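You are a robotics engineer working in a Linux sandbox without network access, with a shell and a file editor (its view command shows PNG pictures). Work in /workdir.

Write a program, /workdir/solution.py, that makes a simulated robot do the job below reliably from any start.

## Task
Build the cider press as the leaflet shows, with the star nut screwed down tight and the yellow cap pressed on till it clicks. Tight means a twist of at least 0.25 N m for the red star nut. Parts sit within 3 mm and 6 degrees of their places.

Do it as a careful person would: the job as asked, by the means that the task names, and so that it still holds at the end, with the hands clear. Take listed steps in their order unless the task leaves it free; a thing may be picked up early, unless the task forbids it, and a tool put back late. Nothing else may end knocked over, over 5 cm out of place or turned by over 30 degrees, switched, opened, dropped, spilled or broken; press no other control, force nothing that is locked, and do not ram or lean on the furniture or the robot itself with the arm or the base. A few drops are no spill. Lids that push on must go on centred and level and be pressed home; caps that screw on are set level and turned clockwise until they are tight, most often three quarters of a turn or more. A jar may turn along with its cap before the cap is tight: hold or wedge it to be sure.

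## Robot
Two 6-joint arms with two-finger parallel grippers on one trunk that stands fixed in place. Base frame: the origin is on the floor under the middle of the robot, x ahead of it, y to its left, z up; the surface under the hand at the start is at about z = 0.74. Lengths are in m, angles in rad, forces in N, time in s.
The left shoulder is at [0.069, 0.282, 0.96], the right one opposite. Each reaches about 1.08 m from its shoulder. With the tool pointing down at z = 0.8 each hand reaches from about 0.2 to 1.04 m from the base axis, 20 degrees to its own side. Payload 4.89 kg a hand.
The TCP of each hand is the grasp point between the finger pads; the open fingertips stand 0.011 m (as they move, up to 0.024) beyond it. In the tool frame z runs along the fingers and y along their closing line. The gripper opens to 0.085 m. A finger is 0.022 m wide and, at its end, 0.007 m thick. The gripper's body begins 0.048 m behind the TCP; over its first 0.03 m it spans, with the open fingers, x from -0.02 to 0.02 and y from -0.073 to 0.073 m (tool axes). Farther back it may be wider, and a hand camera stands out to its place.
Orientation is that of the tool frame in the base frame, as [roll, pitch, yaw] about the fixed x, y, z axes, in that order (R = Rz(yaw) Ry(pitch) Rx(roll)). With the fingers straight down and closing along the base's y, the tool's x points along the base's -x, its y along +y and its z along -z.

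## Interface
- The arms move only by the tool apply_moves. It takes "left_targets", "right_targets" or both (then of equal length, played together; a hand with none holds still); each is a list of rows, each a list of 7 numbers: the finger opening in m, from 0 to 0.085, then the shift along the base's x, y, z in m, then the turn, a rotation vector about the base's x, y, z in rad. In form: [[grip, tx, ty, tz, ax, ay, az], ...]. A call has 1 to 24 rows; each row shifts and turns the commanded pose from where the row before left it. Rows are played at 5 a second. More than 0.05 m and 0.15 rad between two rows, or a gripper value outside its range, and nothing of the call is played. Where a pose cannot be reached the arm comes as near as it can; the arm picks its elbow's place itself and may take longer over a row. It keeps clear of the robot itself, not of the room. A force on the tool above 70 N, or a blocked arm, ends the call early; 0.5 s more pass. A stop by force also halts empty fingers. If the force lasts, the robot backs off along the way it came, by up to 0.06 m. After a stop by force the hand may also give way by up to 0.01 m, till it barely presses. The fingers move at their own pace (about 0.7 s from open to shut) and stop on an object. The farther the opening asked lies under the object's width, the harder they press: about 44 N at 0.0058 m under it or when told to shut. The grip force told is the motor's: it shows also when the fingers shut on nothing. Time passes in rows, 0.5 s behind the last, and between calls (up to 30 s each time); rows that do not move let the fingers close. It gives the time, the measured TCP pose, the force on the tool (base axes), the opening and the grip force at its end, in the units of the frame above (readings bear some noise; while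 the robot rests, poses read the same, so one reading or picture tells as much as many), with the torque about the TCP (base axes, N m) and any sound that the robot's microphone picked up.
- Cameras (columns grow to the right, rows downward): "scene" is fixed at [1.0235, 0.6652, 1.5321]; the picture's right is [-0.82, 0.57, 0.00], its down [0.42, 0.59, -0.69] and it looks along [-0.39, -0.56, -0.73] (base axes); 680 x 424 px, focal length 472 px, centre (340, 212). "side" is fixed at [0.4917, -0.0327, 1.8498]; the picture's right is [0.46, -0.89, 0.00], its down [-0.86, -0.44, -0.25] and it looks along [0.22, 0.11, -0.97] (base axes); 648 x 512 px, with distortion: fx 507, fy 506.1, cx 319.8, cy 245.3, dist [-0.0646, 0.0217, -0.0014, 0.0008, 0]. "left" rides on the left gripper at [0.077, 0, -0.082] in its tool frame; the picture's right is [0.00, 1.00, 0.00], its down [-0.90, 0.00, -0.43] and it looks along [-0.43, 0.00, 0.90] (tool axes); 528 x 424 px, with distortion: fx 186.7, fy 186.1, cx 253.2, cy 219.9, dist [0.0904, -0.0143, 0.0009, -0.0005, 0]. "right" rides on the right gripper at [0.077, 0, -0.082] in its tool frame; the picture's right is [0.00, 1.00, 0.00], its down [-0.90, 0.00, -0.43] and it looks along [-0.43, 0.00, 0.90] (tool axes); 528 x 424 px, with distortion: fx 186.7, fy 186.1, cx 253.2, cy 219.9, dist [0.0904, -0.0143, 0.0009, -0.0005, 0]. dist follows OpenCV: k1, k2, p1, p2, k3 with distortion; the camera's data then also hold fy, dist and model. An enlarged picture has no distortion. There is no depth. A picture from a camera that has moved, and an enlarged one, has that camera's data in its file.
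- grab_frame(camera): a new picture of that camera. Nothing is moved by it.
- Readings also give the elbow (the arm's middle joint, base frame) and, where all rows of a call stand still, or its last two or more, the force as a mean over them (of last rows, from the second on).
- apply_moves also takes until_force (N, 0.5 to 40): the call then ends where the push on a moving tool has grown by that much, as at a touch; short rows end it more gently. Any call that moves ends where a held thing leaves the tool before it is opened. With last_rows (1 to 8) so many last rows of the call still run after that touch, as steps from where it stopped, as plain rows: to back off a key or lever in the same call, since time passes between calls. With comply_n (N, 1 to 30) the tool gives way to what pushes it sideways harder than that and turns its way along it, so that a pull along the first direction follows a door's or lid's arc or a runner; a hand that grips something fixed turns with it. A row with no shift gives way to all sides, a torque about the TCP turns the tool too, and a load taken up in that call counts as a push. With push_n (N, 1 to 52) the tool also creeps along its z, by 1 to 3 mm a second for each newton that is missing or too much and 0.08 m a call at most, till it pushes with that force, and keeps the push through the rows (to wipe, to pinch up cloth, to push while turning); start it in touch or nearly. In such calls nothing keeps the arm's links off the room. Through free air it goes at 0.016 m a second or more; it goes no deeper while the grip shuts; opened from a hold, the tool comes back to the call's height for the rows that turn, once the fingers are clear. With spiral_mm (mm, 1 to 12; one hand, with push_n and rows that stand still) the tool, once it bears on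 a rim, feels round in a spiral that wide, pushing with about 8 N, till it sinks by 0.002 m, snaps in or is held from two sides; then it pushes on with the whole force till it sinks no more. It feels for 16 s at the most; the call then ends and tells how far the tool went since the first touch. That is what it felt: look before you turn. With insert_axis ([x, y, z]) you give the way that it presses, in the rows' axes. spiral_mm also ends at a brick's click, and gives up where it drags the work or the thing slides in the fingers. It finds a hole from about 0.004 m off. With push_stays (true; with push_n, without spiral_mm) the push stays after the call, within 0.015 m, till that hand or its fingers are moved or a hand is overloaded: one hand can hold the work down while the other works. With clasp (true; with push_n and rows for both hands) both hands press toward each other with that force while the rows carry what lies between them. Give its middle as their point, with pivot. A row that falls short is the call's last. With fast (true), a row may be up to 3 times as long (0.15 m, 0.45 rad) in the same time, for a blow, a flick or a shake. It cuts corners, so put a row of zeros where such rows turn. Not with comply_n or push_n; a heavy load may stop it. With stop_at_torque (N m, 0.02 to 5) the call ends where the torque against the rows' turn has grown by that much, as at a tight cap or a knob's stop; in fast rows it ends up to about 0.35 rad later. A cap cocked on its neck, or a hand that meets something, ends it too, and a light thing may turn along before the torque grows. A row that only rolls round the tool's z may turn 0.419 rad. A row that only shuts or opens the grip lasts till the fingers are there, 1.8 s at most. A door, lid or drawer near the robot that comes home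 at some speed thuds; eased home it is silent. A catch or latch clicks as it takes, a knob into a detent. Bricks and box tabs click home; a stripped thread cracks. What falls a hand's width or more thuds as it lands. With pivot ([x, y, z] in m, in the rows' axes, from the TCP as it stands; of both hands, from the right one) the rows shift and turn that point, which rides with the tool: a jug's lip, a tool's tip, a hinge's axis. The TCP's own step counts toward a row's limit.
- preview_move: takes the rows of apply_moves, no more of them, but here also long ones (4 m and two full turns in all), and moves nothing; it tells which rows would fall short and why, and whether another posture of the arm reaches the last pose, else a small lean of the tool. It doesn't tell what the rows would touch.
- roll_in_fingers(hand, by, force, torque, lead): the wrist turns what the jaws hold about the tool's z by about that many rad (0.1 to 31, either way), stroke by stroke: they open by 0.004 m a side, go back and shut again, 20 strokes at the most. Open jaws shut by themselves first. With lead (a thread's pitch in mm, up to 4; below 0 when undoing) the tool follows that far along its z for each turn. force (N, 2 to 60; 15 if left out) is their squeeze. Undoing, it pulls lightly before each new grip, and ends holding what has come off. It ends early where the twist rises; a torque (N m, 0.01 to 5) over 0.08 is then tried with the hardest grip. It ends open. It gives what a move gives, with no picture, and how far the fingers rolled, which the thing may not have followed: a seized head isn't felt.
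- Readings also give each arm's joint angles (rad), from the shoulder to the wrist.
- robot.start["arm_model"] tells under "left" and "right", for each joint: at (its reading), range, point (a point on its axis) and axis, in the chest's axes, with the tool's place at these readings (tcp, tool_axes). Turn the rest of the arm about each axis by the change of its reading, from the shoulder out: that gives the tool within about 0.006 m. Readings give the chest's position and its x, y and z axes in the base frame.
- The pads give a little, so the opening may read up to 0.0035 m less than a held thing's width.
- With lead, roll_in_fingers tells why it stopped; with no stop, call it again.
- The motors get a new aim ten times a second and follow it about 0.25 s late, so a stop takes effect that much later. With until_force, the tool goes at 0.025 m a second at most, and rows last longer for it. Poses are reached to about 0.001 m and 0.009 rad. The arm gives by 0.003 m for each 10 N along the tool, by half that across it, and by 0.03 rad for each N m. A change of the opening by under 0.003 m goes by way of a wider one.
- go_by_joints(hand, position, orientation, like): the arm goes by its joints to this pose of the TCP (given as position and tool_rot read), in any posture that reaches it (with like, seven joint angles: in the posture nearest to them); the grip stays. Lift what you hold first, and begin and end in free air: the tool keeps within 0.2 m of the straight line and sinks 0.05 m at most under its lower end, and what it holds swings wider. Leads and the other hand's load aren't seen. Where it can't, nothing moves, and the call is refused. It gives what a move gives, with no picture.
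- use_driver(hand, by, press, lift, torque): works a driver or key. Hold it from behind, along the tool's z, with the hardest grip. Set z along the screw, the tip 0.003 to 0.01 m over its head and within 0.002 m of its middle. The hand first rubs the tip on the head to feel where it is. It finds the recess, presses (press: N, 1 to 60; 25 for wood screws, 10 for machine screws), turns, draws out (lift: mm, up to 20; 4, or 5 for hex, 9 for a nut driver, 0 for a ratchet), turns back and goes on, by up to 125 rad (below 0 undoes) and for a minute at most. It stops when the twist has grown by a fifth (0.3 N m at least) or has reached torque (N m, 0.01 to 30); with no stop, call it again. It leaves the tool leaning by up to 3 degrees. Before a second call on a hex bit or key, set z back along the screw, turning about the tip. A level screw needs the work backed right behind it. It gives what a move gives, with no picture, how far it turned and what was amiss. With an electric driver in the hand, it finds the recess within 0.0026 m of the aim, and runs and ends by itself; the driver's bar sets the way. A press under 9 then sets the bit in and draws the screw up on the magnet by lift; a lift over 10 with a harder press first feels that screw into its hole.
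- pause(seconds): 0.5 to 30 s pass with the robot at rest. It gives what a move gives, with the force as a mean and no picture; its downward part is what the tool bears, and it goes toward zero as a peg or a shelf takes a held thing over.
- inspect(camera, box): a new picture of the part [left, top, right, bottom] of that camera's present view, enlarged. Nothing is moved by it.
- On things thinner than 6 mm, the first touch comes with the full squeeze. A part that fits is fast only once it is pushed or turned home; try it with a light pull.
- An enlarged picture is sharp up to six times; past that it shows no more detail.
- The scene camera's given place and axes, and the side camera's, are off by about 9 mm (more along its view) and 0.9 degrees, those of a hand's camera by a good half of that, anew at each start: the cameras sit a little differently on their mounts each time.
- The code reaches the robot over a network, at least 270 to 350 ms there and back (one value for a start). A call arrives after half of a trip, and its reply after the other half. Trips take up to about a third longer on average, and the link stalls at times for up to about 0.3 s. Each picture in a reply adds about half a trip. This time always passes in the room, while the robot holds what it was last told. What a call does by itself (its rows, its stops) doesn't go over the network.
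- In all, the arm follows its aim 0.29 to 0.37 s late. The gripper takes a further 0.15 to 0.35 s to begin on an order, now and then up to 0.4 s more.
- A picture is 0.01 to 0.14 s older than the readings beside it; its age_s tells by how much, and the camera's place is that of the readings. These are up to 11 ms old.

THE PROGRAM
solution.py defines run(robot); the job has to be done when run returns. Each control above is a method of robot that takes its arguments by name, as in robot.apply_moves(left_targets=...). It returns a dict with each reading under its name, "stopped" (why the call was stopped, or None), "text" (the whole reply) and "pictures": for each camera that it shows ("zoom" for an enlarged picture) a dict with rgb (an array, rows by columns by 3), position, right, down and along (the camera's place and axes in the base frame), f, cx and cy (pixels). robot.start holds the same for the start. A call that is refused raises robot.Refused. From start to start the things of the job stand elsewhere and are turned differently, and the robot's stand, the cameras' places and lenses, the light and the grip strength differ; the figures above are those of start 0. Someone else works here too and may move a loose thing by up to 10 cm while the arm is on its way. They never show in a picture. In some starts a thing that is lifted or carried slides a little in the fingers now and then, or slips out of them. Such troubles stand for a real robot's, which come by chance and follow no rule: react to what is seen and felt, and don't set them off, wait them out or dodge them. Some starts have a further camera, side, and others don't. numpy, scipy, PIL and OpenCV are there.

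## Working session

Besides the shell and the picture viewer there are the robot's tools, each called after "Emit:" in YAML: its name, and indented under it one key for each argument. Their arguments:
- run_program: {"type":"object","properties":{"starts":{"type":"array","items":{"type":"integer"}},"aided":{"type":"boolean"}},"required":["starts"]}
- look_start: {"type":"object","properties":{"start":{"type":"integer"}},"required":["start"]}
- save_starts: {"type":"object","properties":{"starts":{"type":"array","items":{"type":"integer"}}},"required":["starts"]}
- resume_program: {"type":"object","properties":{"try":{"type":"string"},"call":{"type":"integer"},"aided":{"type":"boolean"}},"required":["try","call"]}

Start 0 reads:
clock: 0.0
left_position: [0.5492, 0.3168, 1.0524]
left_tool_rot: [3.142, 0.0, 3.142]
left_contact_force: [-0.2, 0.9, -0.2]
left_wrist_torque: [-0.04, -0.02, 0.02]
left_width: 0.0853
left_grasp_force: 0.0
left_joint angles: [-0.063, 0.0, 0.0, 1.803, 1.805, 1.571, -0.063]
left_elbow: [0.0623, 0.4119, 1.3851]
right_position: [0.5504, -0.107, 1.08]
right_tool_rot: [3.142, 0.0, -3.141]
right_contact_force: [-0.7, 1.1, 0.2]
right_wrist_torque: [0.01, 0.01, -0.02]
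right_width: 0.0852
right_grasp_force: 0.1
right_joint angles: [0.335, 0.185, 0.0, 1.529, 1.714, 1.571, 0.335]
right_elbow: [0.1299, -0.388, 1.3812]
chest position: [0.0, 0.0001, 0.9601]
chest axes: [[1.0, 0.0, 0.0], [0.0, 1.0, 0.0], [0.0, 0.0, 1.0]]
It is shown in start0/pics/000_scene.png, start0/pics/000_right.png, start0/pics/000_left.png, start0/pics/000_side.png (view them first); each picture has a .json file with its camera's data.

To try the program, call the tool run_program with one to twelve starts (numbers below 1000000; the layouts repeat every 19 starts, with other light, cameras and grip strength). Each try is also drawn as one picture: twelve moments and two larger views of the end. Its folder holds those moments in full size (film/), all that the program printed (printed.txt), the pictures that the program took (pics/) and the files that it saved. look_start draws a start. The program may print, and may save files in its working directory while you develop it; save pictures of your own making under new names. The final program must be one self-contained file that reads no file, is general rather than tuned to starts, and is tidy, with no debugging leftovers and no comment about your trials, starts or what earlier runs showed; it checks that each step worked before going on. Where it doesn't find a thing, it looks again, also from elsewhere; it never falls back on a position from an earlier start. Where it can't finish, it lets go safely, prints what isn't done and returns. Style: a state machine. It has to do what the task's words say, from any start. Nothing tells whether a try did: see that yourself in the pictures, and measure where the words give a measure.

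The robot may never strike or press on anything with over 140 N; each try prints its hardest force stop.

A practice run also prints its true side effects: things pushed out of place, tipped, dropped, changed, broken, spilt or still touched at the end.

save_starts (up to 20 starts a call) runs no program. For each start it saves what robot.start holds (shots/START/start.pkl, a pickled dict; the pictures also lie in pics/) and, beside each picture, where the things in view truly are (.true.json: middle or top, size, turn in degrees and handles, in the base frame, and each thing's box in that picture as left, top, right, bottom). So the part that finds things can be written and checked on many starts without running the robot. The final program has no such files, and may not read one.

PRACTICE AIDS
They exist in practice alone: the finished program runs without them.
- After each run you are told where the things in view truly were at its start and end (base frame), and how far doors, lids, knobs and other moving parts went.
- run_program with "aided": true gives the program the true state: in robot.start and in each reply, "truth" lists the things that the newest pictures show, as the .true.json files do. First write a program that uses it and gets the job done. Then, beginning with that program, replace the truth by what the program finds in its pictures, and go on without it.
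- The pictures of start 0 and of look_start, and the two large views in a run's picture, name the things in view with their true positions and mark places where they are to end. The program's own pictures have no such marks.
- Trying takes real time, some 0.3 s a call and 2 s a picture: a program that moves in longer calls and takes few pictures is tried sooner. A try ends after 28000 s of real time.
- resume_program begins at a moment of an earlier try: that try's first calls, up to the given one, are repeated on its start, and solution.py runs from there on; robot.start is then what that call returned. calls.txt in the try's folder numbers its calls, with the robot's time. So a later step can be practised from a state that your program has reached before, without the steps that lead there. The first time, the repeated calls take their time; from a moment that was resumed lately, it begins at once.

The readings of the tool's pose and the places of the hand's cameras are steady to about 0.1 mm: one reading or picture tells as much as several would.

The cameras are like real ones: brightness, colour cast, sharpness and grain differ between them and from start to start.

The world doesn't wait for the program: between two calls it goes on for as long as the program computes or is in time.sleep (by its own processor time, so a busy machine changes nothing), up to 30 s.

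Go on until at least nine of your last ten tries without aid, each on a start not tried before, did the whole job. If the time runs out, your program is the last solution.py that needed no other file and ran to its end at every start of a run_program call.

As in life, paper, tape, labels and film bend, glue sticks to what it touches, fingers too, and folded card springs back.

```bash
cd /workdir; ls -laR . | head -50; cat start0/pics/*.json; nproc; free -g; python3 -c "import cv2,scipy,numpy;print(cv2.__version__,scipy.__version__,numpy.__version__)"
```

```text
.:
total 16
drwxr-xr-x  4 agent agent 4096 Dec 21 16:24 .
drwxr-xr-x 22 root  root  4096 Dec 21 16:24 ..
drwxr-xr-x  2 agent agent 4096 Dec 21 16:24 pics
drwxr-xr-x  3 agent agent 4096 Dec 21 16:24 start0

./pics:
total 8
drwxr-xr-x 2 agent agent 4096 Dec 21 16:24 .
drwxr-xr-x 4 agent agent 4096 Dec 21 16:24 ..

./start0:
total 12
drwxr-xr-x 3 agent agent 4096 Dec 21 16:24 .
drwxr-xr-x 4 agent agent 4096 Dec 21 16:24 ..
drwxr-xr-x 2 agent agent 4096 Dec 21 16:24 pics

./start0/pics:
total 1600
drwxr-xr-x 2 agent agent   4096 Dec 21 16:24 .
drwxr-xr-x 3 agent agent   4096 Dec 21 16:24 ..
-rw-r--r-- 1 agent agent    274 Jan  1  1970 000_left.json
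-rw-r--r-- 1 agent agent 315935 Jan  1  1970 000_left.png
-rw-r--r-- 1 agent agent    276 Jan  1  1970 000_right.json
-rw-r--r-- 1 agent agent 318980 Jan  1  1970 000_right.png
-rw-r--r-- 1 agent agent    197 Jan  1  1970 000_scene.json
-rw-r--r-- 1 agent agent 499641 Jan  1  1970 000_scene.png
-rw-r--r-- 1 agent agent    277 Jan  1  1970 000_side.json
-rw-r--r-- 1 agent agent 473272 Jan  1  1970 000_side.png
{"position": [0.4718, 0.3162, 1.1348], "right": [0.0001, 1.0, 0.0008], "down": [0.9028, -0.0004, 0.4301], "along": [0.4301, 0.0007, -0.9028], "f": 186.7, "cx": 253.2, "cy": 219.9, "fy": 186.1, "dist": [0.0904, -0.0143, 0.0009, -0.0005, 0], "model": "radial", "age_s": 0.126}{"position": [0.4739, -0.1076, 1.1615], "right": [-0.0003, 1.0, 0.0007], "down": [0.9026, -0.0001, 0.4306], "along": [0.4306, 0.0008, -0.9026], "f": 186.7, "cx": 253.2, "cy": 219.9, "fy": 186.1, "dist": [0.0904, -0.0143, 0.0009, -0.0005, 0], "model": "radial", "age_s": 0.117}{"position": [1.0235, 0.6652, 1.5321], "right": [-0.819, 0.5739, 0.0], "down": [0.4168, 0.5949, -0.6873], "along": [-0.3944, -0.5629, -0.7264], "f": 471.8, "cx": 340.0, "cy": 212.0, "age_s": 0.106}{"position": [0.4917, -0.0327, 1.8498], "right": [0.4572, -0.8894, 0.0], "down": [-0.8617, -0.443, -0.2474], "along": [0.2201, 0.1131, -0.9689], "f": 507.0, "cx": 319.8, "cy": 245.3, "fy": 506.1, "dist": [-0.0646, 0.0217, -0.0014, 0.0008, 0], "model": "radial", "age_s": 0.119}2
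               total        used        free      shared  buff/cache   available
Mem:               3           0           3           0           0           3
Swap:              0           0           0
4.12.0 1.16.1 2.3.5
```

View /workdir/start0/pics/000_scene.png

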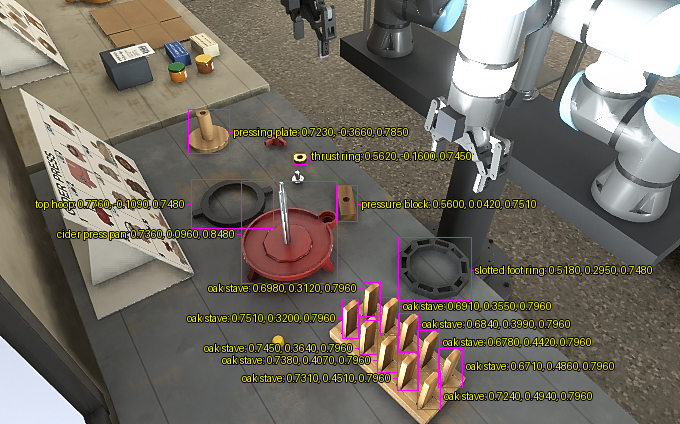

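View /workdir/start0/pics/000_right.png

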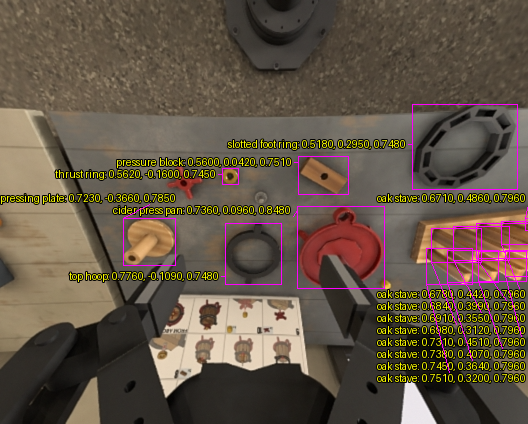

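View /workdir/start0/pics/000_left.png

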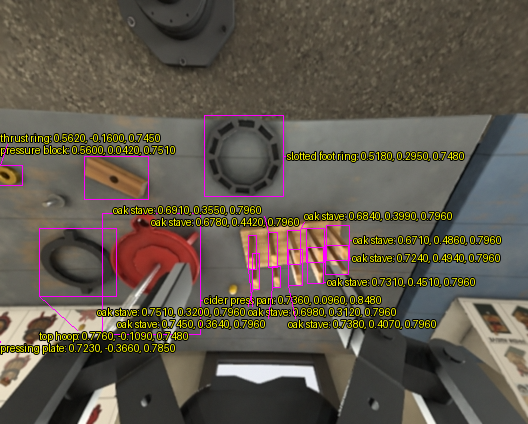

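View /workdir/start0/pics/000_side.png

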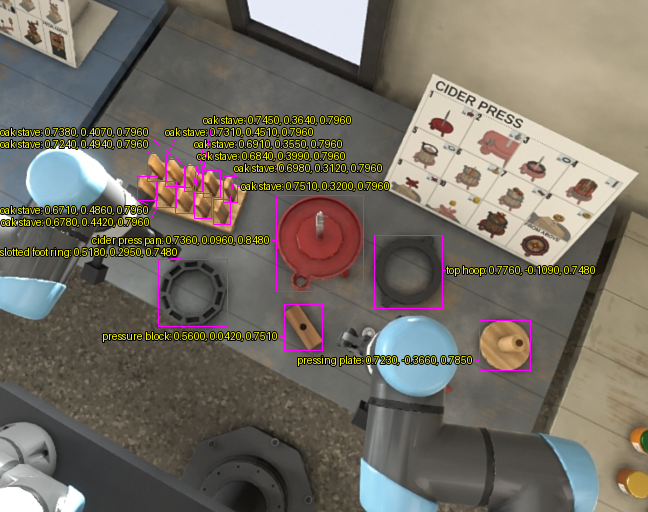

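Emit:
save_starts:
  starts: [0,1,2,3,4,5,6,7,8,9,10,11,12,13,14,15,16,17,18]

```text
shots/0: start.pkl, pics/000_scene.true.json, pics/000_right.true.json, pics/000_left.true.json, pics/000_side.true.json
shots/1: start.pkl, pics/000_scene.true.json, pics/000_right.true.json, pics/000_left.true.json, pics/000_side.true.json
shots/2: start.pkl, pics/000_scene.true.json, pics/000_right.true.json, pics/000_left.true.json, pics/000_side.true.json
shots/3: start.pkl, pics/000_scene.true.json, pics/000_right.true.json, pics/000_left.true.json, pics/000_side.true.json
shots/4: start.pkl, pics/000_scene.true.json, pics/000_right.true.json, pics/000_left.true.json, pics/000_side.true.json
shots/5: start.pkl, pics/000_scene.true.json, pics/000_right.true.json, pics/000_left.true.json, pics/000_side.true.json
shots/6: start.pkl, pics/000_scene.true.json, pics/000_right.true.json, pics/000_left.true.json, pics/000_side.true.json
shots/7: start.pkl, pics/000_scene.true.json, pics/000_right.true.json, pics/000_left.true.json, pics/000_side.true.json
shots/8: start.pkl, pics/000_scene.true.json, pics/000_right.true.json, pics/000_left.true.json, pics/000_side.true.json
shots/9: start.pkl, pics/000_scene.true.json, pics/000_right.true.json, pics/000_left.true.json, pics/000_side.true.json
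shots/10: start.pkl, pics/000_scene.true.json, pics/000_right.true.json, pics/000_left.true.json, pics/000_side.true.json
shots/11: start.pkl, pics/000_scene.true.json, pics/000_right.true.json, pics/000_left.true.json, pics/000_side.true.json
shots/12: start.pkl, pics/000_scene.true.json, pics/000_right.true.json, pics/000_left.true.json, pics/000_side.true.json
shots/13: start.pkl, pics/000_scene.true.json, pics/000_right.true.json, pics/000_left.true.json, pics/000_side.true.json
shots/14: start.pkl, pics/000_scene.true.json, pics/000_right.true.json, pics/000_left.true.json, pics/000_side.true.json
shots/15: start.pkl, pics/000_scene.true.json, pics/000_right.true.json, pics/000_left.true.json, pics/000_side.true.json
shots/16: start.pkl, pics/000_scene.true.json, pics/000_right.true.json, pics/000_left.true.json, pics/000_side.true.json
shots/17: start.pkl, pics/000_scene.true.json, pics/000_right.true.json, pics/000_left.true.json, pics/000_side.true.json
shots/18: start.pkl, pics/000_scene.true.json, pics/000_right.true.json, pics/000_left.true.json, pics/000_side.true.json
```

```bash
cd /workdir; ls -R shots | head -40; cat shots/0/pics/*scene*.true.json
```

```text
shots:
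0
1
10
11
12
13
14
15
16
17
18
2
3
4
5
6
7
8
9

shots/0:
pics
start.pkl

shots/0/pics:
000_left.json
000_left.png
000_left.true.json
000_right.json
000_right.png
000_right.true.json
000_scene.json
000_scene.png
000_scene.true.json
000_side.json
000_side.png
000_side.true.json

shots/1:
{"time_s": 0.0, "things": [{"name": "cider press pan", "centre": [0.736, 0.096, 0.848], "size": [0.182, 0.224, 0.216], "yaw": -86.0, "tilt": 0, "foot_top_z": [0.74, 0.956], "box": [241, 181, 337, 283]}, {"name": "slotted foot ring", "centre": [0.518, 0.295, 0.748], "size": [0.144, 0.151, 0.016], "yaw": 176.0, "tilt": 0, "foot_top_z": [0.74, 0.756], "box": [398, 237, 471, 300]}, {"name": "oak stave", "centre": [0.671, 0.486, 0.796], "size": [0.011, 0.029, 0.1], "yaw": -81.0, "tilt": 0, "foot_top_z": [0.746, 0.846], "box": [438, 348, 462, 387]}, {"name": "oak stave", "centre": [0.678, 0.442, 0.796], "size": [0.011, 0.029, 0.1], "yaw": -81.0, "tilt": 0, "foot_top_z": [0.746, 0.846], "box": [417, 330, 439, 369]}, {"name": "oak stave", "centre": [0.684, 0.399, 0.796], "size": [0.011, 0.029, 0.1], "yaw": -81.0, "tilt": 0, "foot_top_z": [0.746, 0.846], "box": [398, 313, 418, 352]}, {"name": "oak stave", "centre": [0.691, 0.355, 0.796], "size": [0.011, 0.029, 0.1], "yaw": -81.0, "tilt": 0, "foot_top_z": [0.746, 0.846], "box": [380, 297, 399, 335]}, {"name": "oak stave", "centre": [0.698, 0.312, 0.796], "size": [0.011, 0.029, 0.1], "yaw": -81.0, "tilt": 0, "foot_top_z": [0.746, 0.846], "box": [363, 282, 380, 320]}, {"name": "oak stave", "centre": [0.724, 0.494, 0.796], "size": [0.011, 0.029, 0.1], "yaw": -81.0, "tilt": 0, "foot_top_z": [0.746, 0.846], "box": [417, 371, 440, 409]}, {"name": "oak stave", "centre": [0.731, 0.451, 0.796], "size": [0.011, 0.029, 0.1], "yaw": -81.0, "tilt": 0, "foot_top_z":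 [0.746, 0.846], "box": [397, 351, 418, 390]}, {"name": "oak stave", "centre": [0.738, 0.407, 0.796], "size": [0.011, 0.029, 0.1], "yaw": -81.0, "tilt": 0, "foot_top_z": [0.746, 0.846], "box": [377, 333, 397, 372]}, {"name": "oak stave", "centre": [0.745, 0.364, 0.796], "size": [0.011, 0.029, 0.1], "yaw": -81.0, "tilt": 0, "foot_top_z": [0.746, 0.846], "box": [359, 316, 377, 354]}, {"name": "oak stave", "centre": [0.751, 0.32, 0.796], "size": [0.011, 0.029, 0.1], "yaw": -81.0, "tilt": 0, "foot_top_z": [0.746, 0.846], "box": [342, 299, 358, 338]}, {"name": "top hoop", "centre": [0.776, -0.109, 0.748], "size": [0.192, 0.148, 0.016], "yaw": -8.0, "tilt": 0, "foot_top_z": [0.74, 0.756], "box": [191, 179, 273, 228]}, {"name": "pressing plate", "centre": [0.723, -0.366, 0.785], "size": [0.107, 0.107, 0.089], "yaw": -106.0, "tilt": 0, "foot_top_z": [0.74, 0.829], "box": [188, 109, 229, 153]}, {"name": "pressure block", "centre": [0.56, 0.042, 0.751], "size": [0.096, 0.036, 0.022], "yaw": -119.0, "tilt": 0, "foot_top_z": [0.74, 0.762], "box": [336, 185, 357, 221]}, {"name": "thrust ring", "centre": [0.562, -0.16, 0.745], "size": [0.034, 0.034, 0.01], "yaw": 6.0, "tilt": 0, "foot_top_z": [0.74, 0.75], "box": [293, 153, 307, 164]}]}
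```

```bash
cd /workdir; cat > sheet.py <<'E'
import sys,cv2,numpy as np
def sheet(files,out,cols=2,scale=1):
    ims=[cv2.imread(f) for f in files]
    ims=[cv2.resize(i,None,fx=scale,fy=scale,interpolation=cv2.INTER_CUBIC if scale>1 else cv2.INTER_AREA) for i in ims]
    h=max(i.shape[0] for i in ims);w=max(i.shape[1] for i in ims)
    rows=(len(ims)+cols-1)//cols
    S=np.zeros((rows*h,cols*w,3),np.uint8)
    for k,i in enumerate(ims):
        r,c=divmod(k,cols)
        S[r*h:r*h+i.shape[0],c*w:c*w+i.shape[1]]=i
        cv2.putText(S,files[k][-34:],(c*w+3,r*h+12),0,0.4,(0,255,255),1)
    cv2.imwrite(out,S)
if __name__=='__main__':
    sheet(sys.argv[4:],sys.argv[1],int(sys.argv[2]),float(sys.argv[3]))
E
python3 sheet.py s1.png 3 1 shots/{1,2,3,4,5,6,7,8,9}/pics/000_scene.png
python3 sheet.py s2.png 3 1 shots/{10,11,12,13,14,15,16,17,18}/pics/000_scene.png
python3 - <<'E'
import pickle,json,glob
for s in range(19):
    d=pickle.load(open(f'shots/{s}/start.pkl','rb'))
    if s==0:
        print(d.keys()); print(d['text']); print(d['arm_model'])
    T={}
    for f in glob.glob(f'shots/{s}/pics/*.true.json'):
        for t in json.load(open(f))['things']:
            T[(t['name'],tuple(t['centre']))]=t
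    print(s,d['left_position'],d['right_position'],d['chest position'],list(d['pictures']),d['pictures']['scene']['position'])
    st=[t for k,t in T.items() if k[0]=='oak stave']
    import numpy as np
    print('    staves',len(st),np.mean([t['centre'] for t in st],0).round(3),st[0]['yaw'],st[0]['size'])
    print('   ',' | '.join(f"{t['name']} {t['centre']} {t['yaw']}" for k,t in sorted(T.items()) if k[0]!='oak stave'))
E
```

```text
dict_keys(['stopped', 'text', 'clock', 'left_position', 'left_tool_rot', 'left_contact_force', 'left_wrist_torque', 'left_width', 'left_grasp_force', 'left_joint angles', 'left_elbow', 'right_position', 'right_tool_rot', 'right_contact_force', 'right_wrist_torque', 'right_width', 'right_grasp_force', 'right_joint angles', 'right_elbow', 'chest position', 'chest axes', 'pictures', 'arm_model'])
clock: 0.0
left_position: [0.5492, 0.3168, 1.0524]
left_tool_rot: [3.142, 0.0, 3.142]
left_contact_force: [-0.2, 0.9, -0.2]
left_wrist_torque: [-0.04, -0.02, 0.02]
left_width: 0.0853
left_grasp_force: 0.0
left_joint angles: [-0.063, 0.0, 0.0, 1.803, 1.805, 1.571, -0.063]
left_elbow: [0.0623, 0.4119, 1.3851]
right_position: [0.5504, -0.107, 1.08]
right_tool_rot: [3.142, 0.0, -3.141]
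right_contact_force: [-0.7, 1.1, 0.2]
right_wrist_torque: [0.01, 0.01, -0.02]
right_width: 0.0852
right_grasp_force: 0.1
right_joint angles: [0.335, 0.185, 0.0, 1.529, 1.714, 1.571, 0.335]
right_elbow: [0.1299, -0.388, 1.3812]
chest position: [0.0, 0.0001, 0.9601]
chest axes: [[1.0, 0.0, 0.0], [0.0, 1.0, 0.0], [0.0, 0.0, 1.0]]
{'left': {'at': [-0.06353, 0.0007, 0.0, 1.80362, 1.80415, 1.5708, -0.06353], 'range': [[-2.96706, 2.96706], [-1.65806, 1.95477], [0.0, 0.0], [0.03491, 2.86234], [-1.15192, 4.76475], [-2.96706, 2.96706], [-3.05433, 3.05433]], 'point': [[0.06, 0.42, 0.0], [0.0688, 0.2823, 0.0], [0.0688, 0.2823, 0.0], [0.0607, 0.413, 0.425], [0.4413, 0.4373, 0.3343], [0.4494, 0.3105, 0.3343], [0.5492, 0.3169, 0.2343]], 'axis': [[0.0, 0.0, -1.0], [-0.0635, 0.998, 0.0], [0.0, 0.0, 0.0], [-0.0635, 0.998, 0.0], [0.0635, -0.998, 0.0], [0.998, 0.0635, 0.0], [0.0, 0.0, 1.0]], 'slides': [False, False, False, False, False, False, False], 'tcp': [0.5492, 0.3168, 0.0923], 'tool_axes': [[-1.0, 0.0, 0.0], [0.0, 1.0, 0.0], [0.0, 0.0, -1.0]]}, 'right': {'at': [0.33563, 0.18413, 0.0, 1.52943, 1.71391, 1.5708, 0.33545], 'range': [[-2.96706, 2.96706], [-1.65806, 1.95477], [0.0, 0.0], [0.03491, 2.86234], [-1.15192, 4.76475], [-2.96706, 2.96706], [-3.05433, 3.05433]], 'point': [[0.06, -0.42, 0.0], [0.0146, -0.2897, 0.0], [0.0146, -0.2897, 0.0], [0.1312, -0.3878, 0.4178], [0.4976, -0.26, 0.362], [0.4558, -0.1401, 0.362], [0.5502, -0.1071, 0.2621]], 'axis': [[0.0, 0.0, 1.0], [-0.3293, 0.9442, 0.0], [0.0, 0.0, 0.0], [-0.3293, 0.9442, 0.0], [0.3293, -0.9442, 0.0], [-0.9442, -0.3293, -0.0003], [0.0003, 0.0, -1.0]], 'slides': [False, False, False, False, False, False, False], 'tcp': [0.5502, -0.1071, 0.12], 'tool_axes': [[-1.0, -0.0001, -0.0003], [-0.0001, 1.0, 0.0], [0.0003, 0.0, -1.0]]}}
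0 [0.5492, 0.3168, 1.0524] [0.5504, -0.107, 1.08] [0.0, 0.0001, 0.9601] ['scene', 'right', 'left', 'side'] [1.0235 0.6652 1.5321]
    staves 10 [0.711 0.403 0.796] -81.0 [0.011, 0.029, 0.1]
    cider press pan [0.736, 0.096, 0.848] -86.0 | pressing plate [0.723, -0.366, 0.785] -106.0 | pressure block [0.56, 0.042, 0.751] -119.0 | slotted foot ring [0.518, 0.295, 0.748] 176.0 | thrust ring [0.562, -0.16, 0.745] 6.0 | top hoop [0.776, -0.109, 0.748] -8.0
1 [0.5171, 0.2156, 1.1047] [0.5369, -0.265, 1.1015] [-0.0, -0.0, 0.96] ['scene', 'right', 'left', 'side'] [ 0.498  -0.6919  1.5816]
    staves 10 [0.755 0.294 0.796] -109.0 [0.011, 0.029, 0.1]
    cider press pan [0.708, 0.015, 0.848] -68.0 | pressing plate [0.585, -0.454, 0.785] 95.0 | pressure block [0.516, 0.032, 0.751] 109.0 | slotted foot ring [0.548, 0.247, 0.748] -95.0 | thrust ring [0.533, -0.091, 0.745] 5.0 | top hoop [0.712, -0.258, 0.748] 68.0
2 [0.643, 0.3673, 1.1186] [0.6024, -0.1783, 1.0602] [-0.0001, 0.0002, 0.96] ['scene', 'right', 'left', 'side'] [ 0.0824 -0.9062  2.2907]
    staves 10 [0.57  0.281 0.796] -102.0 [0.011, 0.029, 0.1]
    cider press pan [0.498, 0.015, 0.848] -90.0 | pressing plate [0.581, -0.364, 0.785] -99.0 | pressure block [0.32, -0.124, 0.751] 75.0 | slotted foot ring [0.392, 0.216, 0.748] -92.0 | thrust ring [0.301, -0.232, 0.745] -5.0 | top hoop [0.475, -0.187, 0.748] 8.0
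3 [0.5337, 0.1714, 1.1151] [0.6392, -0.4122, 1.0478] [-0.0002, 0.0001, 0.96] ['scene', 'right', 'left', 'side'] [0.9618 0.4416 1.5921]
    staves 10 [0.744 0.198 0.796] -98.0 [0.011, 0.029, 0.1]
    cider press pan [0.698, -0.077, 0.848] -93.0 | pressing plate [0.744, -0.536, 0.785] -23.0 | pressure block [0.561, -0.238, 0.751] -97.0 | slotted foot ring [0.579, 0.166, 0.748] 85.0 | thrust ring [0.568, -0.335, 0.745] 17.0 | top hoop [0.729, -0.33, 0.748] -16.0
4 [0.5582, 0.3519, 1.1266] [0.5559, -0.0719, 1.0722] [0.0001, -0.0, 0.96] ['scene', 'right', 'left', 'side'] [0.1783 0.6666 1.4205]
    staves 10 [0.82  0.349 0.796] -89.0 [0.011, 0.029, 0.1]
    cider press pan [0.666, 0.12, 0.848] -89.0 | pressing plate [0.712, -0.279, 0.785] 18.0 | pressure block [0.494, -0.207, 0.751] -176.0 | slotted foot ring [0.585, 0.31, 0.748] -86.0 | thrust ring [0.499, -0.054, 0.745] -162.0 | top hoop [0.706, -0.087, 0.748] -10.0
5 [0.6231, 0.3221, 1.0626] [0.5239, -0.1994, 1.1169] [-0.0001, -0.0001, 0.96] ['scene', 'right', 'left', 'side'] [-0.0509 -0.6979  1.3937]
    staves 10 [0.644 0.256 0.796] -107.0 [0.011, 0.029, 0.1]
    cider press pan [0.54, -0.03, 0.848] -90.0 | pressing plate [0.635, -0.434, 0.785] 119.0 | pressure block [0.394, -0.252, 0.751] 63.0 | slotted foot ring [0.441, 0.211, 0.748] -81.0 | thrust ring [0.404, -0.48, 0.745] 120.0 | top hoop [0.574, -0.228, 0.748] -9.0
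6 [0.6418, 0.4035, 1.0862] [0.5451, -0.1301, 1.1083] [0.0002, -0.0002, 0.9599] ['scene', 'right', 'left', 'side'] [0.1274 0.8536 1.5224]
    staves 10 [0.568 0.286 0.796] -90.0 [0.011, 0.029, 0.1]
    cider press pan [0.362, 0.202, 0.848] -160.0 | pressing plate [0.573, -0.287, 0.785] -160.0 | pressure block [0.342, -0.132, 0.751] 46.0 | slotted foot ring [0.429, 0.529, 0.748] 104.0 | thrust ring [0.319, -0.014, 0.745] 159.0 | top hoop [0.543, -0.084, 0.748] -176.0
7 [0.5082, 0.2369, 1.1251] [0.5522, -0.2658, 1.0664] [-0.0, -0.0002, 0.9599] ['scene', 'right', 'left', 'side'] [1.0717 0.4988 1.6133]
    staves 10 [0.848 0.241 0.796] -91.0 [0.011, 0.029, 0.1]
    cider press pan [0.766, -0.009, 0.848] -97.0 | pressing plate [0.846, -0.523, 0.785] -152.0 | pressure block [0.579, -0.049, 0.751] 176.0 | slotted foot ring [0.666, 0.238, 0.748] -64.0 | thrust ring [0.637, -0.296, 0.745] -172.0 | top hoop [0.797, -0.264, 0.748] -96.0
8 [0.6345, 0.2803, 1.0834] [0.6014, -0.1579, 1.1037] [0.0, -0.0, 0.96] ['scene', 'right', 'left', 'side'] [ 0.5142 -0.6809  1.4862]
    staves 10 [0.818 0.338 0.796] -97.0 [0.011, 0.029, 0.1]
    cider press pan [0.746, 0.086, 0.848] 80.0 | pressing plate [0.74, -0.341, 0.785] 178.0 | pressure block [0.594, -0.094, 0.751] -56.0 | slotted foot ring [0.629, 0.365, 0.748] -128.0 | thrust ring [0.587, -0.231, 0.745] -161.0 | top hoop [0.78, -0.145, 0.748] -20.0
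9 [0.5525, 0.2327, 1.0676] [0.5425, -0.1403, 1.1183] [-0.0, 0.0001, 0.96] ['scene', 'right', 'left', 'side'] [ 0.1134 -0.727   1.4295]
    staves 10 [0.597 0.281 0.796] -95.0 [0.011, 0.029, 0.1]
    cider press pan [0.698, 0.05, 0.848] 94.0 | pressing plate [0.634, -0.443, 0.785] -119.0 | pressure block [0.408, -0.223, 0.751] 71.0 | slotted foot ring [0.434, 0.053, 0.748] -7.0 | thrust ring [0.335, -0.094, 0.745] -6.0 | top hoop [0.603, -0.165, 0.748] -11.0
10 [0.6088, 0.3575, 1.1236] [0.5282, -0.1874, 1.0874] [0.0, -0.0001, 0.9601] ['scene', 'right', 'left', 'side'] [0.8127 0.5941 1.6517]
    staves 10 [0.75  0.36  0.796] -100.0 [0.011, 0.029, 0.1]
    cider press pan [0.648, 0.065, 0.848] -90.0 | pressing plate [0.728, -0.413, 0.785] 28.0 | pressure block [0.576, -0.363, 0.751] 145.0 | slotted foot ring [0.515, 0.324, 0.748] -96.0 | thrust ring [0.509, -0.259, 0.745] 9.0 | top hoop [0.695, -0.172, 0.748] -23.0
11 [0.5091, 0.3453, 1.0556] [0.5315, -0.1782, 1.1137] [0.0001, 0.0001, 0.96] ['scene', 'right', 'left', 'side'] [0.9384 0.732  1.5053]
    staves 10 [0.745 0.338 0.796] -91.0 [0.011, 0.029, 0.1]
    cider press pan [0.598, 0.115, 0.848] -90.0 | pressing plate [0.66, -0.26, 0.785] -90.0 | pressure block [0.446, -0.051, 0.751] 2.0 | slotted foot ring [0.534, 0.357, 0.748] -92.0 | thrust ring [0.413, 0.021, 0.745] -53.0 | top hoop [0.63, -0.095, 0.748] -20.0
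12 [0.5334, 0.1724, 1.0868] [0.515, -0.2215, 1.0932] [-0.0, -0.0, 0.9601] ['scene', 'right', 'left', 'side'] [0.8161 0.3649 1.6708]
    staves 10 [0.608 0.212 0.796] -91.0 [0.011, 0.029, 0.1]
    cider press pan [0.548, -0.035, 0.848] -90.0 | pressing plate [0.605, -0.455, 0.785] 110.0 | pressure block [0.369, -0.127, 0.751] 3.0 | slotted foot ring [0.445, 0.219, 0.748] 171.0 | thrust ring [0.348, 0.058, 0.745] 4.0 | top hoop [0.549, -0.267, 0.748] -2.0
13 [0.6142, 0.3217, 1.0701] [0.5342, -0.2635, 1.0967] [-0.0, 0.0001, 0.9599] ['scene', 'right', 'left', 'side'] [ 0.2043 -0.7585  1.4164]
    staves 10 [0.759 0.27  0.796] -96.0 [0.011, 0.029, 0.1]
    cider press pan [0.765, 0.002, 0.848] -87.0 | pressing plate [0.814, -0.441, 0.785] 92.0 | pressure block [0.584, 0.0, 0.751] -67.0 | slotted foot ring [0.575, 0.224, 0.748] 37.0 | thrust ring [0.549, -0.158, 0.745] -135.0 | top hoop [0.796, -0.226, 0.748] -22.0
14 [0.3919, 0.6136, 1.0559] [0.6175, -0.3228, 1.0782] [-0.0001, -0.0, 0.9601] ['scene', 'right', 'left', 'side'] [0.1993 0.6081 1.7278]
    staves 10 [0.838 0.242 0.796] -87.0 [0.011, 0.029, 0.1]
    cider press pan [0.698, 0.015, 0.848] -90.0 | pressing plate [0.755, -0.442, 0.785] 92.0 | pressure block [0.536, -0.051, 0.751] -87.0 | slotted foot ring [0.627, 0.251, 0.748] 102.0 | thrust ring [0.853, -0.292, 0.745] 14.0 | top hoop [0.715, -0.204, 0.748] 97.0
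15 [0.6885, 0.2452, 1.0197] [0.6239, -0.2457, 1.1004] [0.0001, 0.0001, 0.9602] ['scene', 'right', 'left', 'side'] [ 0.2868 -0.7246  1.4765]
    staves 10 [0.796 0.237 0.796] -68.0 [0.011, 0.029, 0.1]
    cider press pan [0.648, -0.035, 0.848] -90.0 | pressing plate [0.662, -0.443, 0.785] 5.0 | pressure block [0.473, -0.211, 0.751] 97.0 | slotted foot ring [0.583, 0.189, 0.748] 66.0 | thrust ring [0.447, -0.345, 0.745] -108.0 | top hoop [0.64, -0.261, 0.748] -18.0
16 [0.5999, 0.3232, 1.0627] [0.611, -0.186, 1.0522] [0.0, 0.0, 0.9598] ['scene', 'right', 'left', 'side'] [0.5137 0.46   1.752 ]
    staves 10 [0.886 0.202 0.796] -127.0 [0.011, 0.029, 0.1]
    cider press pan [0.76, -0.037, 0.848] -92.0 | pressing plate [0.756, -0.493, 0.785] -7.0 | pressure block [0.551, -0.264, 0.751] 120.0 | slotted foot ring [0.614, 0.328, 0.748] -80.0 | thrust ring [0.545, 0.015, 0.745] 99.0 | top hoop [0.742, -0.265, 0.748] -69.0
17 [0.5322, 0.3178, 1.0831] [0.6731, -0.3003, 1.0378] [-0.0, 0.0, 0.96] ['scene', 'right', 'left', 'side'] [ 0.0486 -1.0737  2.0836]
    staves 10 [0.838 0.294 0.796] -116.0 [0.011, 0.029, 0.1]
    cider press pan [0.685, 0.02, 0.848] -89.0 | pressing plate [0.719, -0.417, 0.785] 79.0 | pressure block [0.496, -0.005, 0.751] 100.0 | slotted foot ring [0.615, 0.204, 0.748] -92.0 | thrust ring [0.555, -0.237, 0.745] 36.0 | top hoop [0.716, -0.206, 0.748] -32.0
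18 [0.5596, 0.3832, 1.0534] [0.5318, -0.1773, 1.1219] [0.0001, 0.0001, 0.96] ['scene', 'right', 'left', 'side'] [0.8036 0.6916 1.5824]
    staves 10 [0.71  0.349 0.796] -87.0 [0.011, 0.029, 0.1]
    cider press pan [0.648, 0.065, 0.848] -90.0 | pressing plate [0.723, -0.391, 0.785] 29.0 | pressure block [0.516, -0.389, 0.751] -173.0 | slotted foot ring [0.538, 0.327, 0.748] -167.0 | thrust ring [0.504, -0.294, 0.745] -82.0 | top hoop [0.716, -0.15, 0.748] -81.0
```

View /workdir/s1.png

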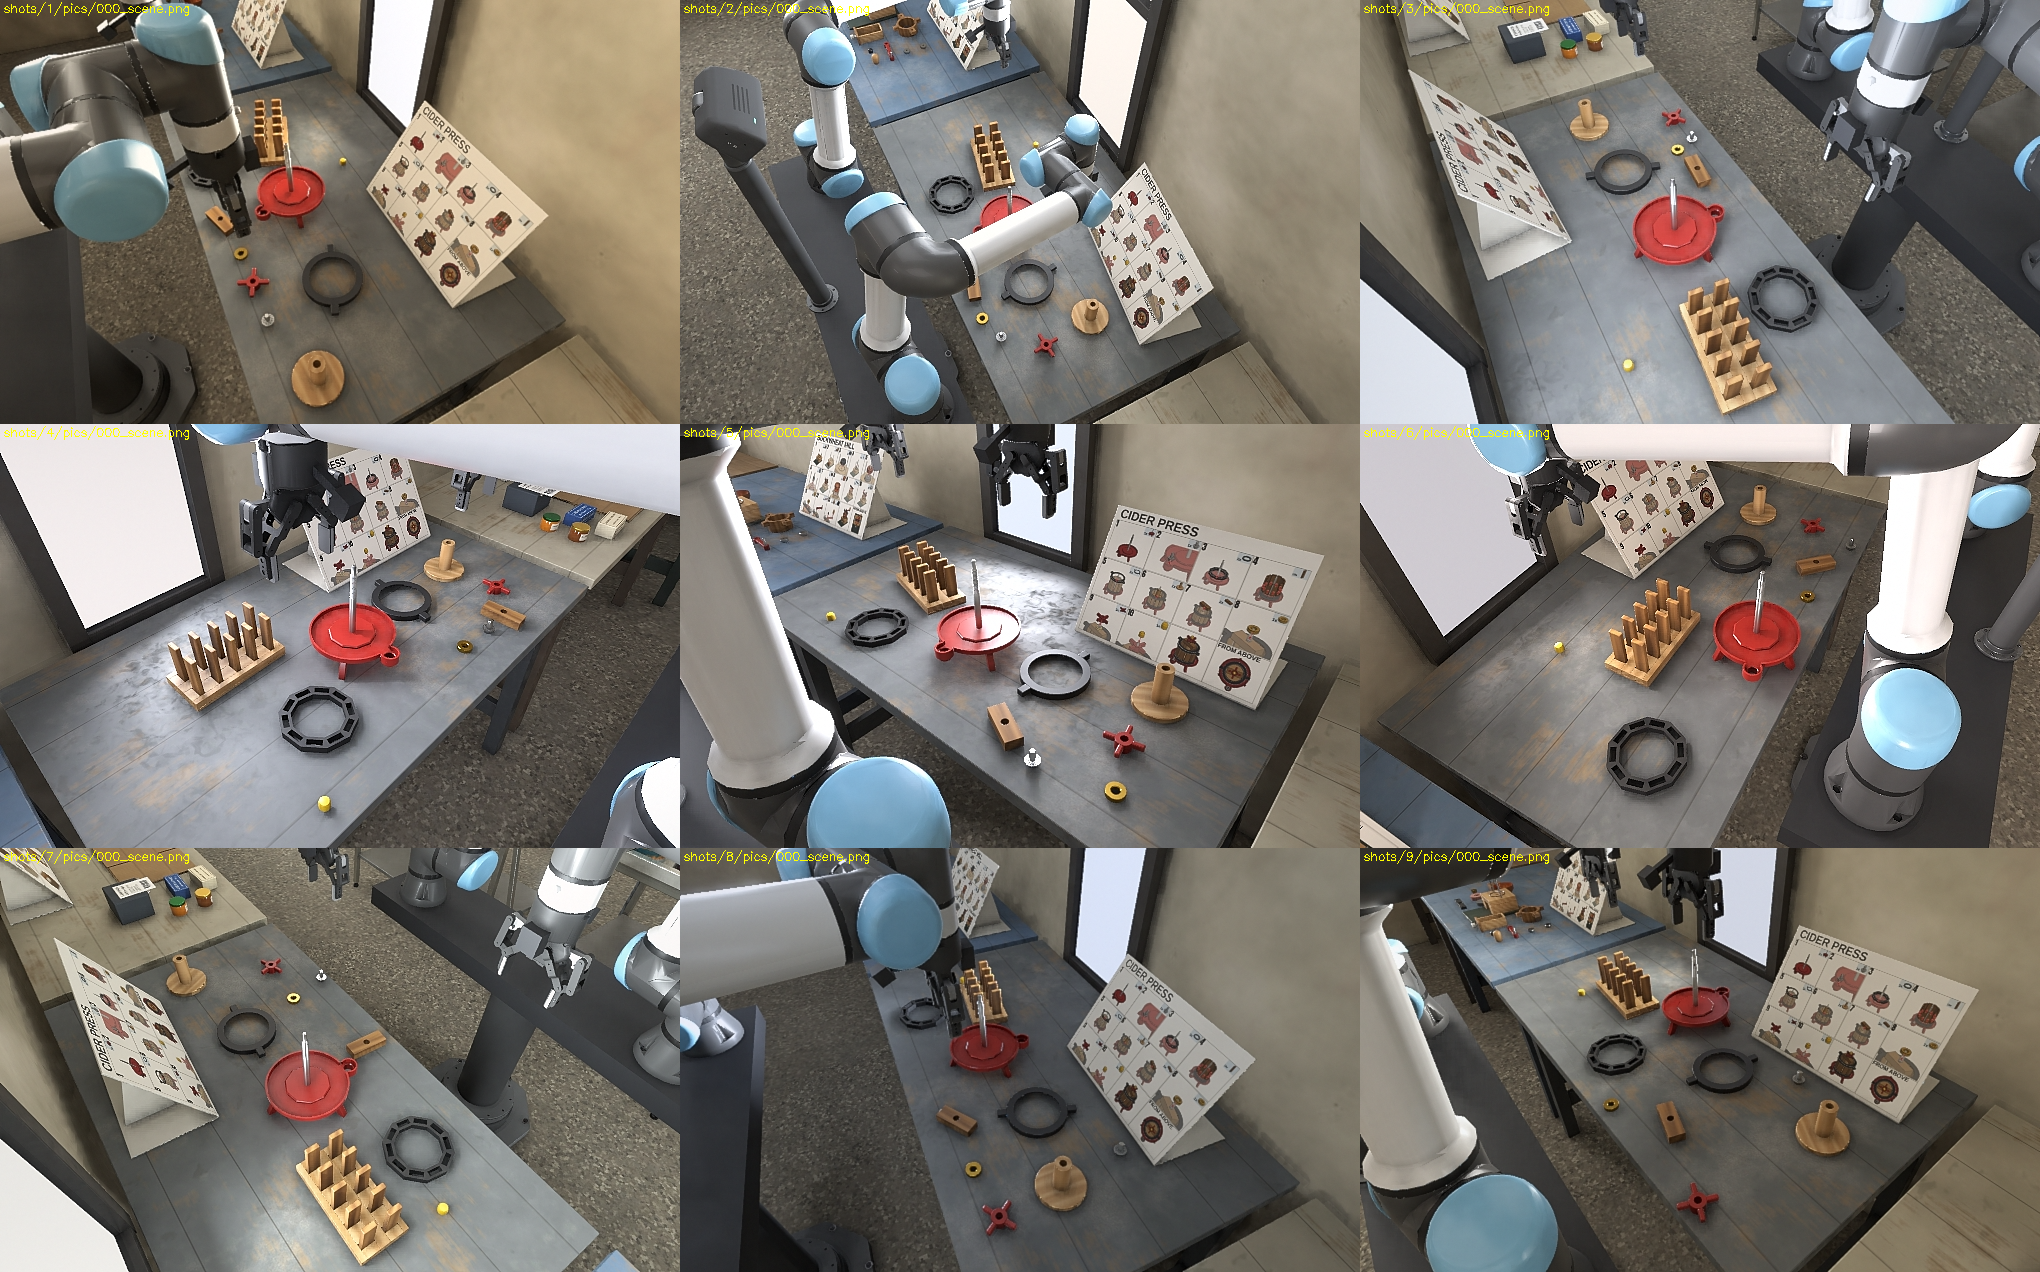

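View /workdir/s2.png

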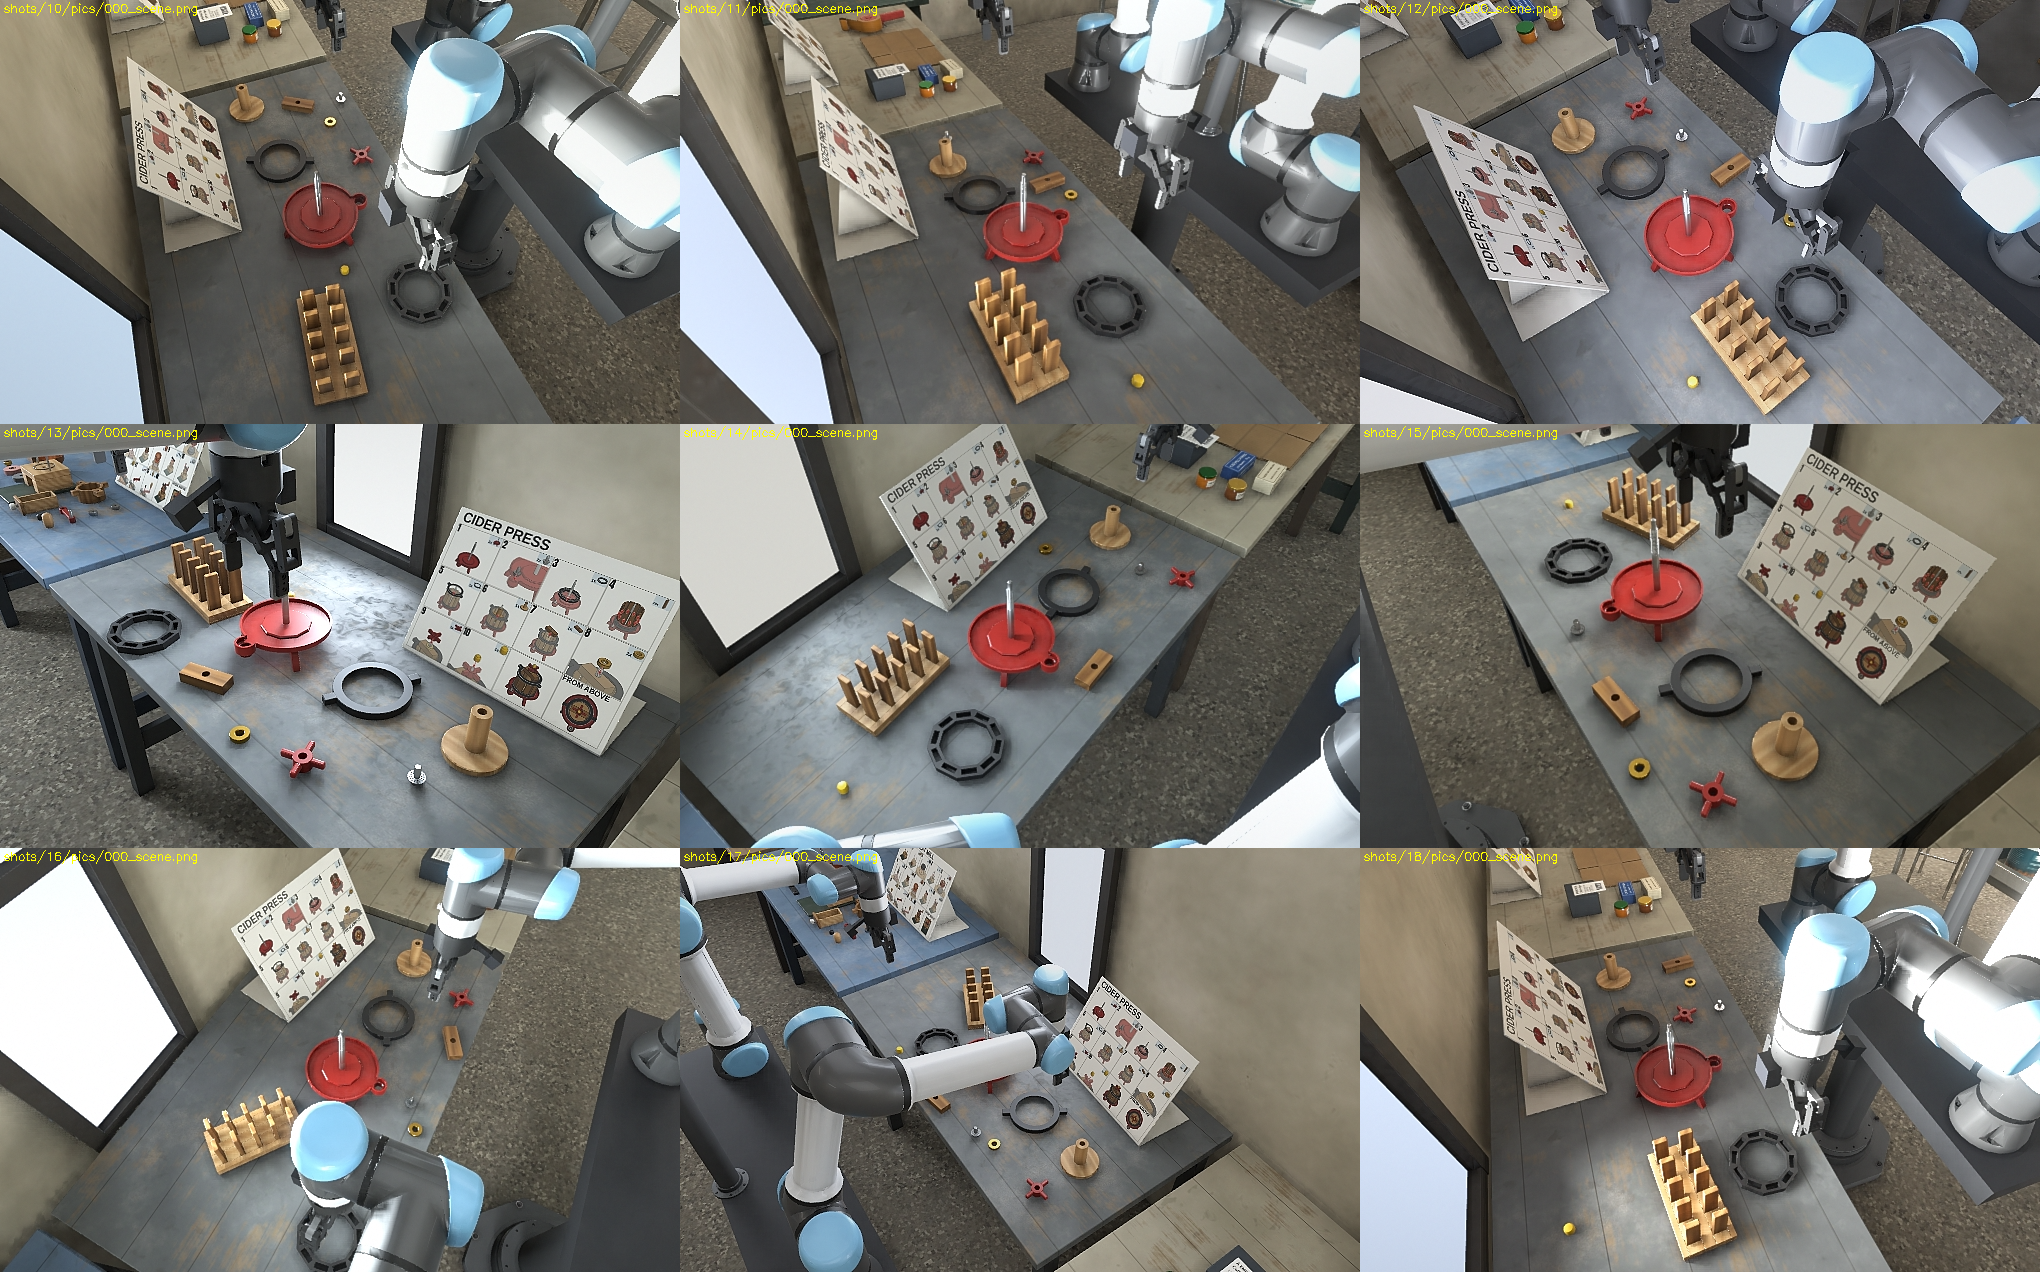

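```bash
cd /workdir; cat > solution.py <<'E'
import numpy as np, cv2, json
def run(robot):
    print(robot.start.get('truth'))
    boxes=[[400,80,680,330],[430,90,560,180],[540,110,680,210],[415,135,550,220],[530,160,670,270],[400,170,530,270],[490,215,640,330],
      [225,150,345,260],[100,175,190,235],[160,105,260,205],[315,235,430,305],[435,275,515,360],[170,230,260,330],[270,310,340,360],[395,330,440,370]]
    for i,b in enumerate(boxes):
        r=robot.inspect(camera='scene',box=b)
        p=r['pictures']['zoom']
        print(i,p['rgb'].shape,{k:v for k,v in p.items() if k!='rgb'})
    print(r['text'])
E
```

```text
(no output)
```

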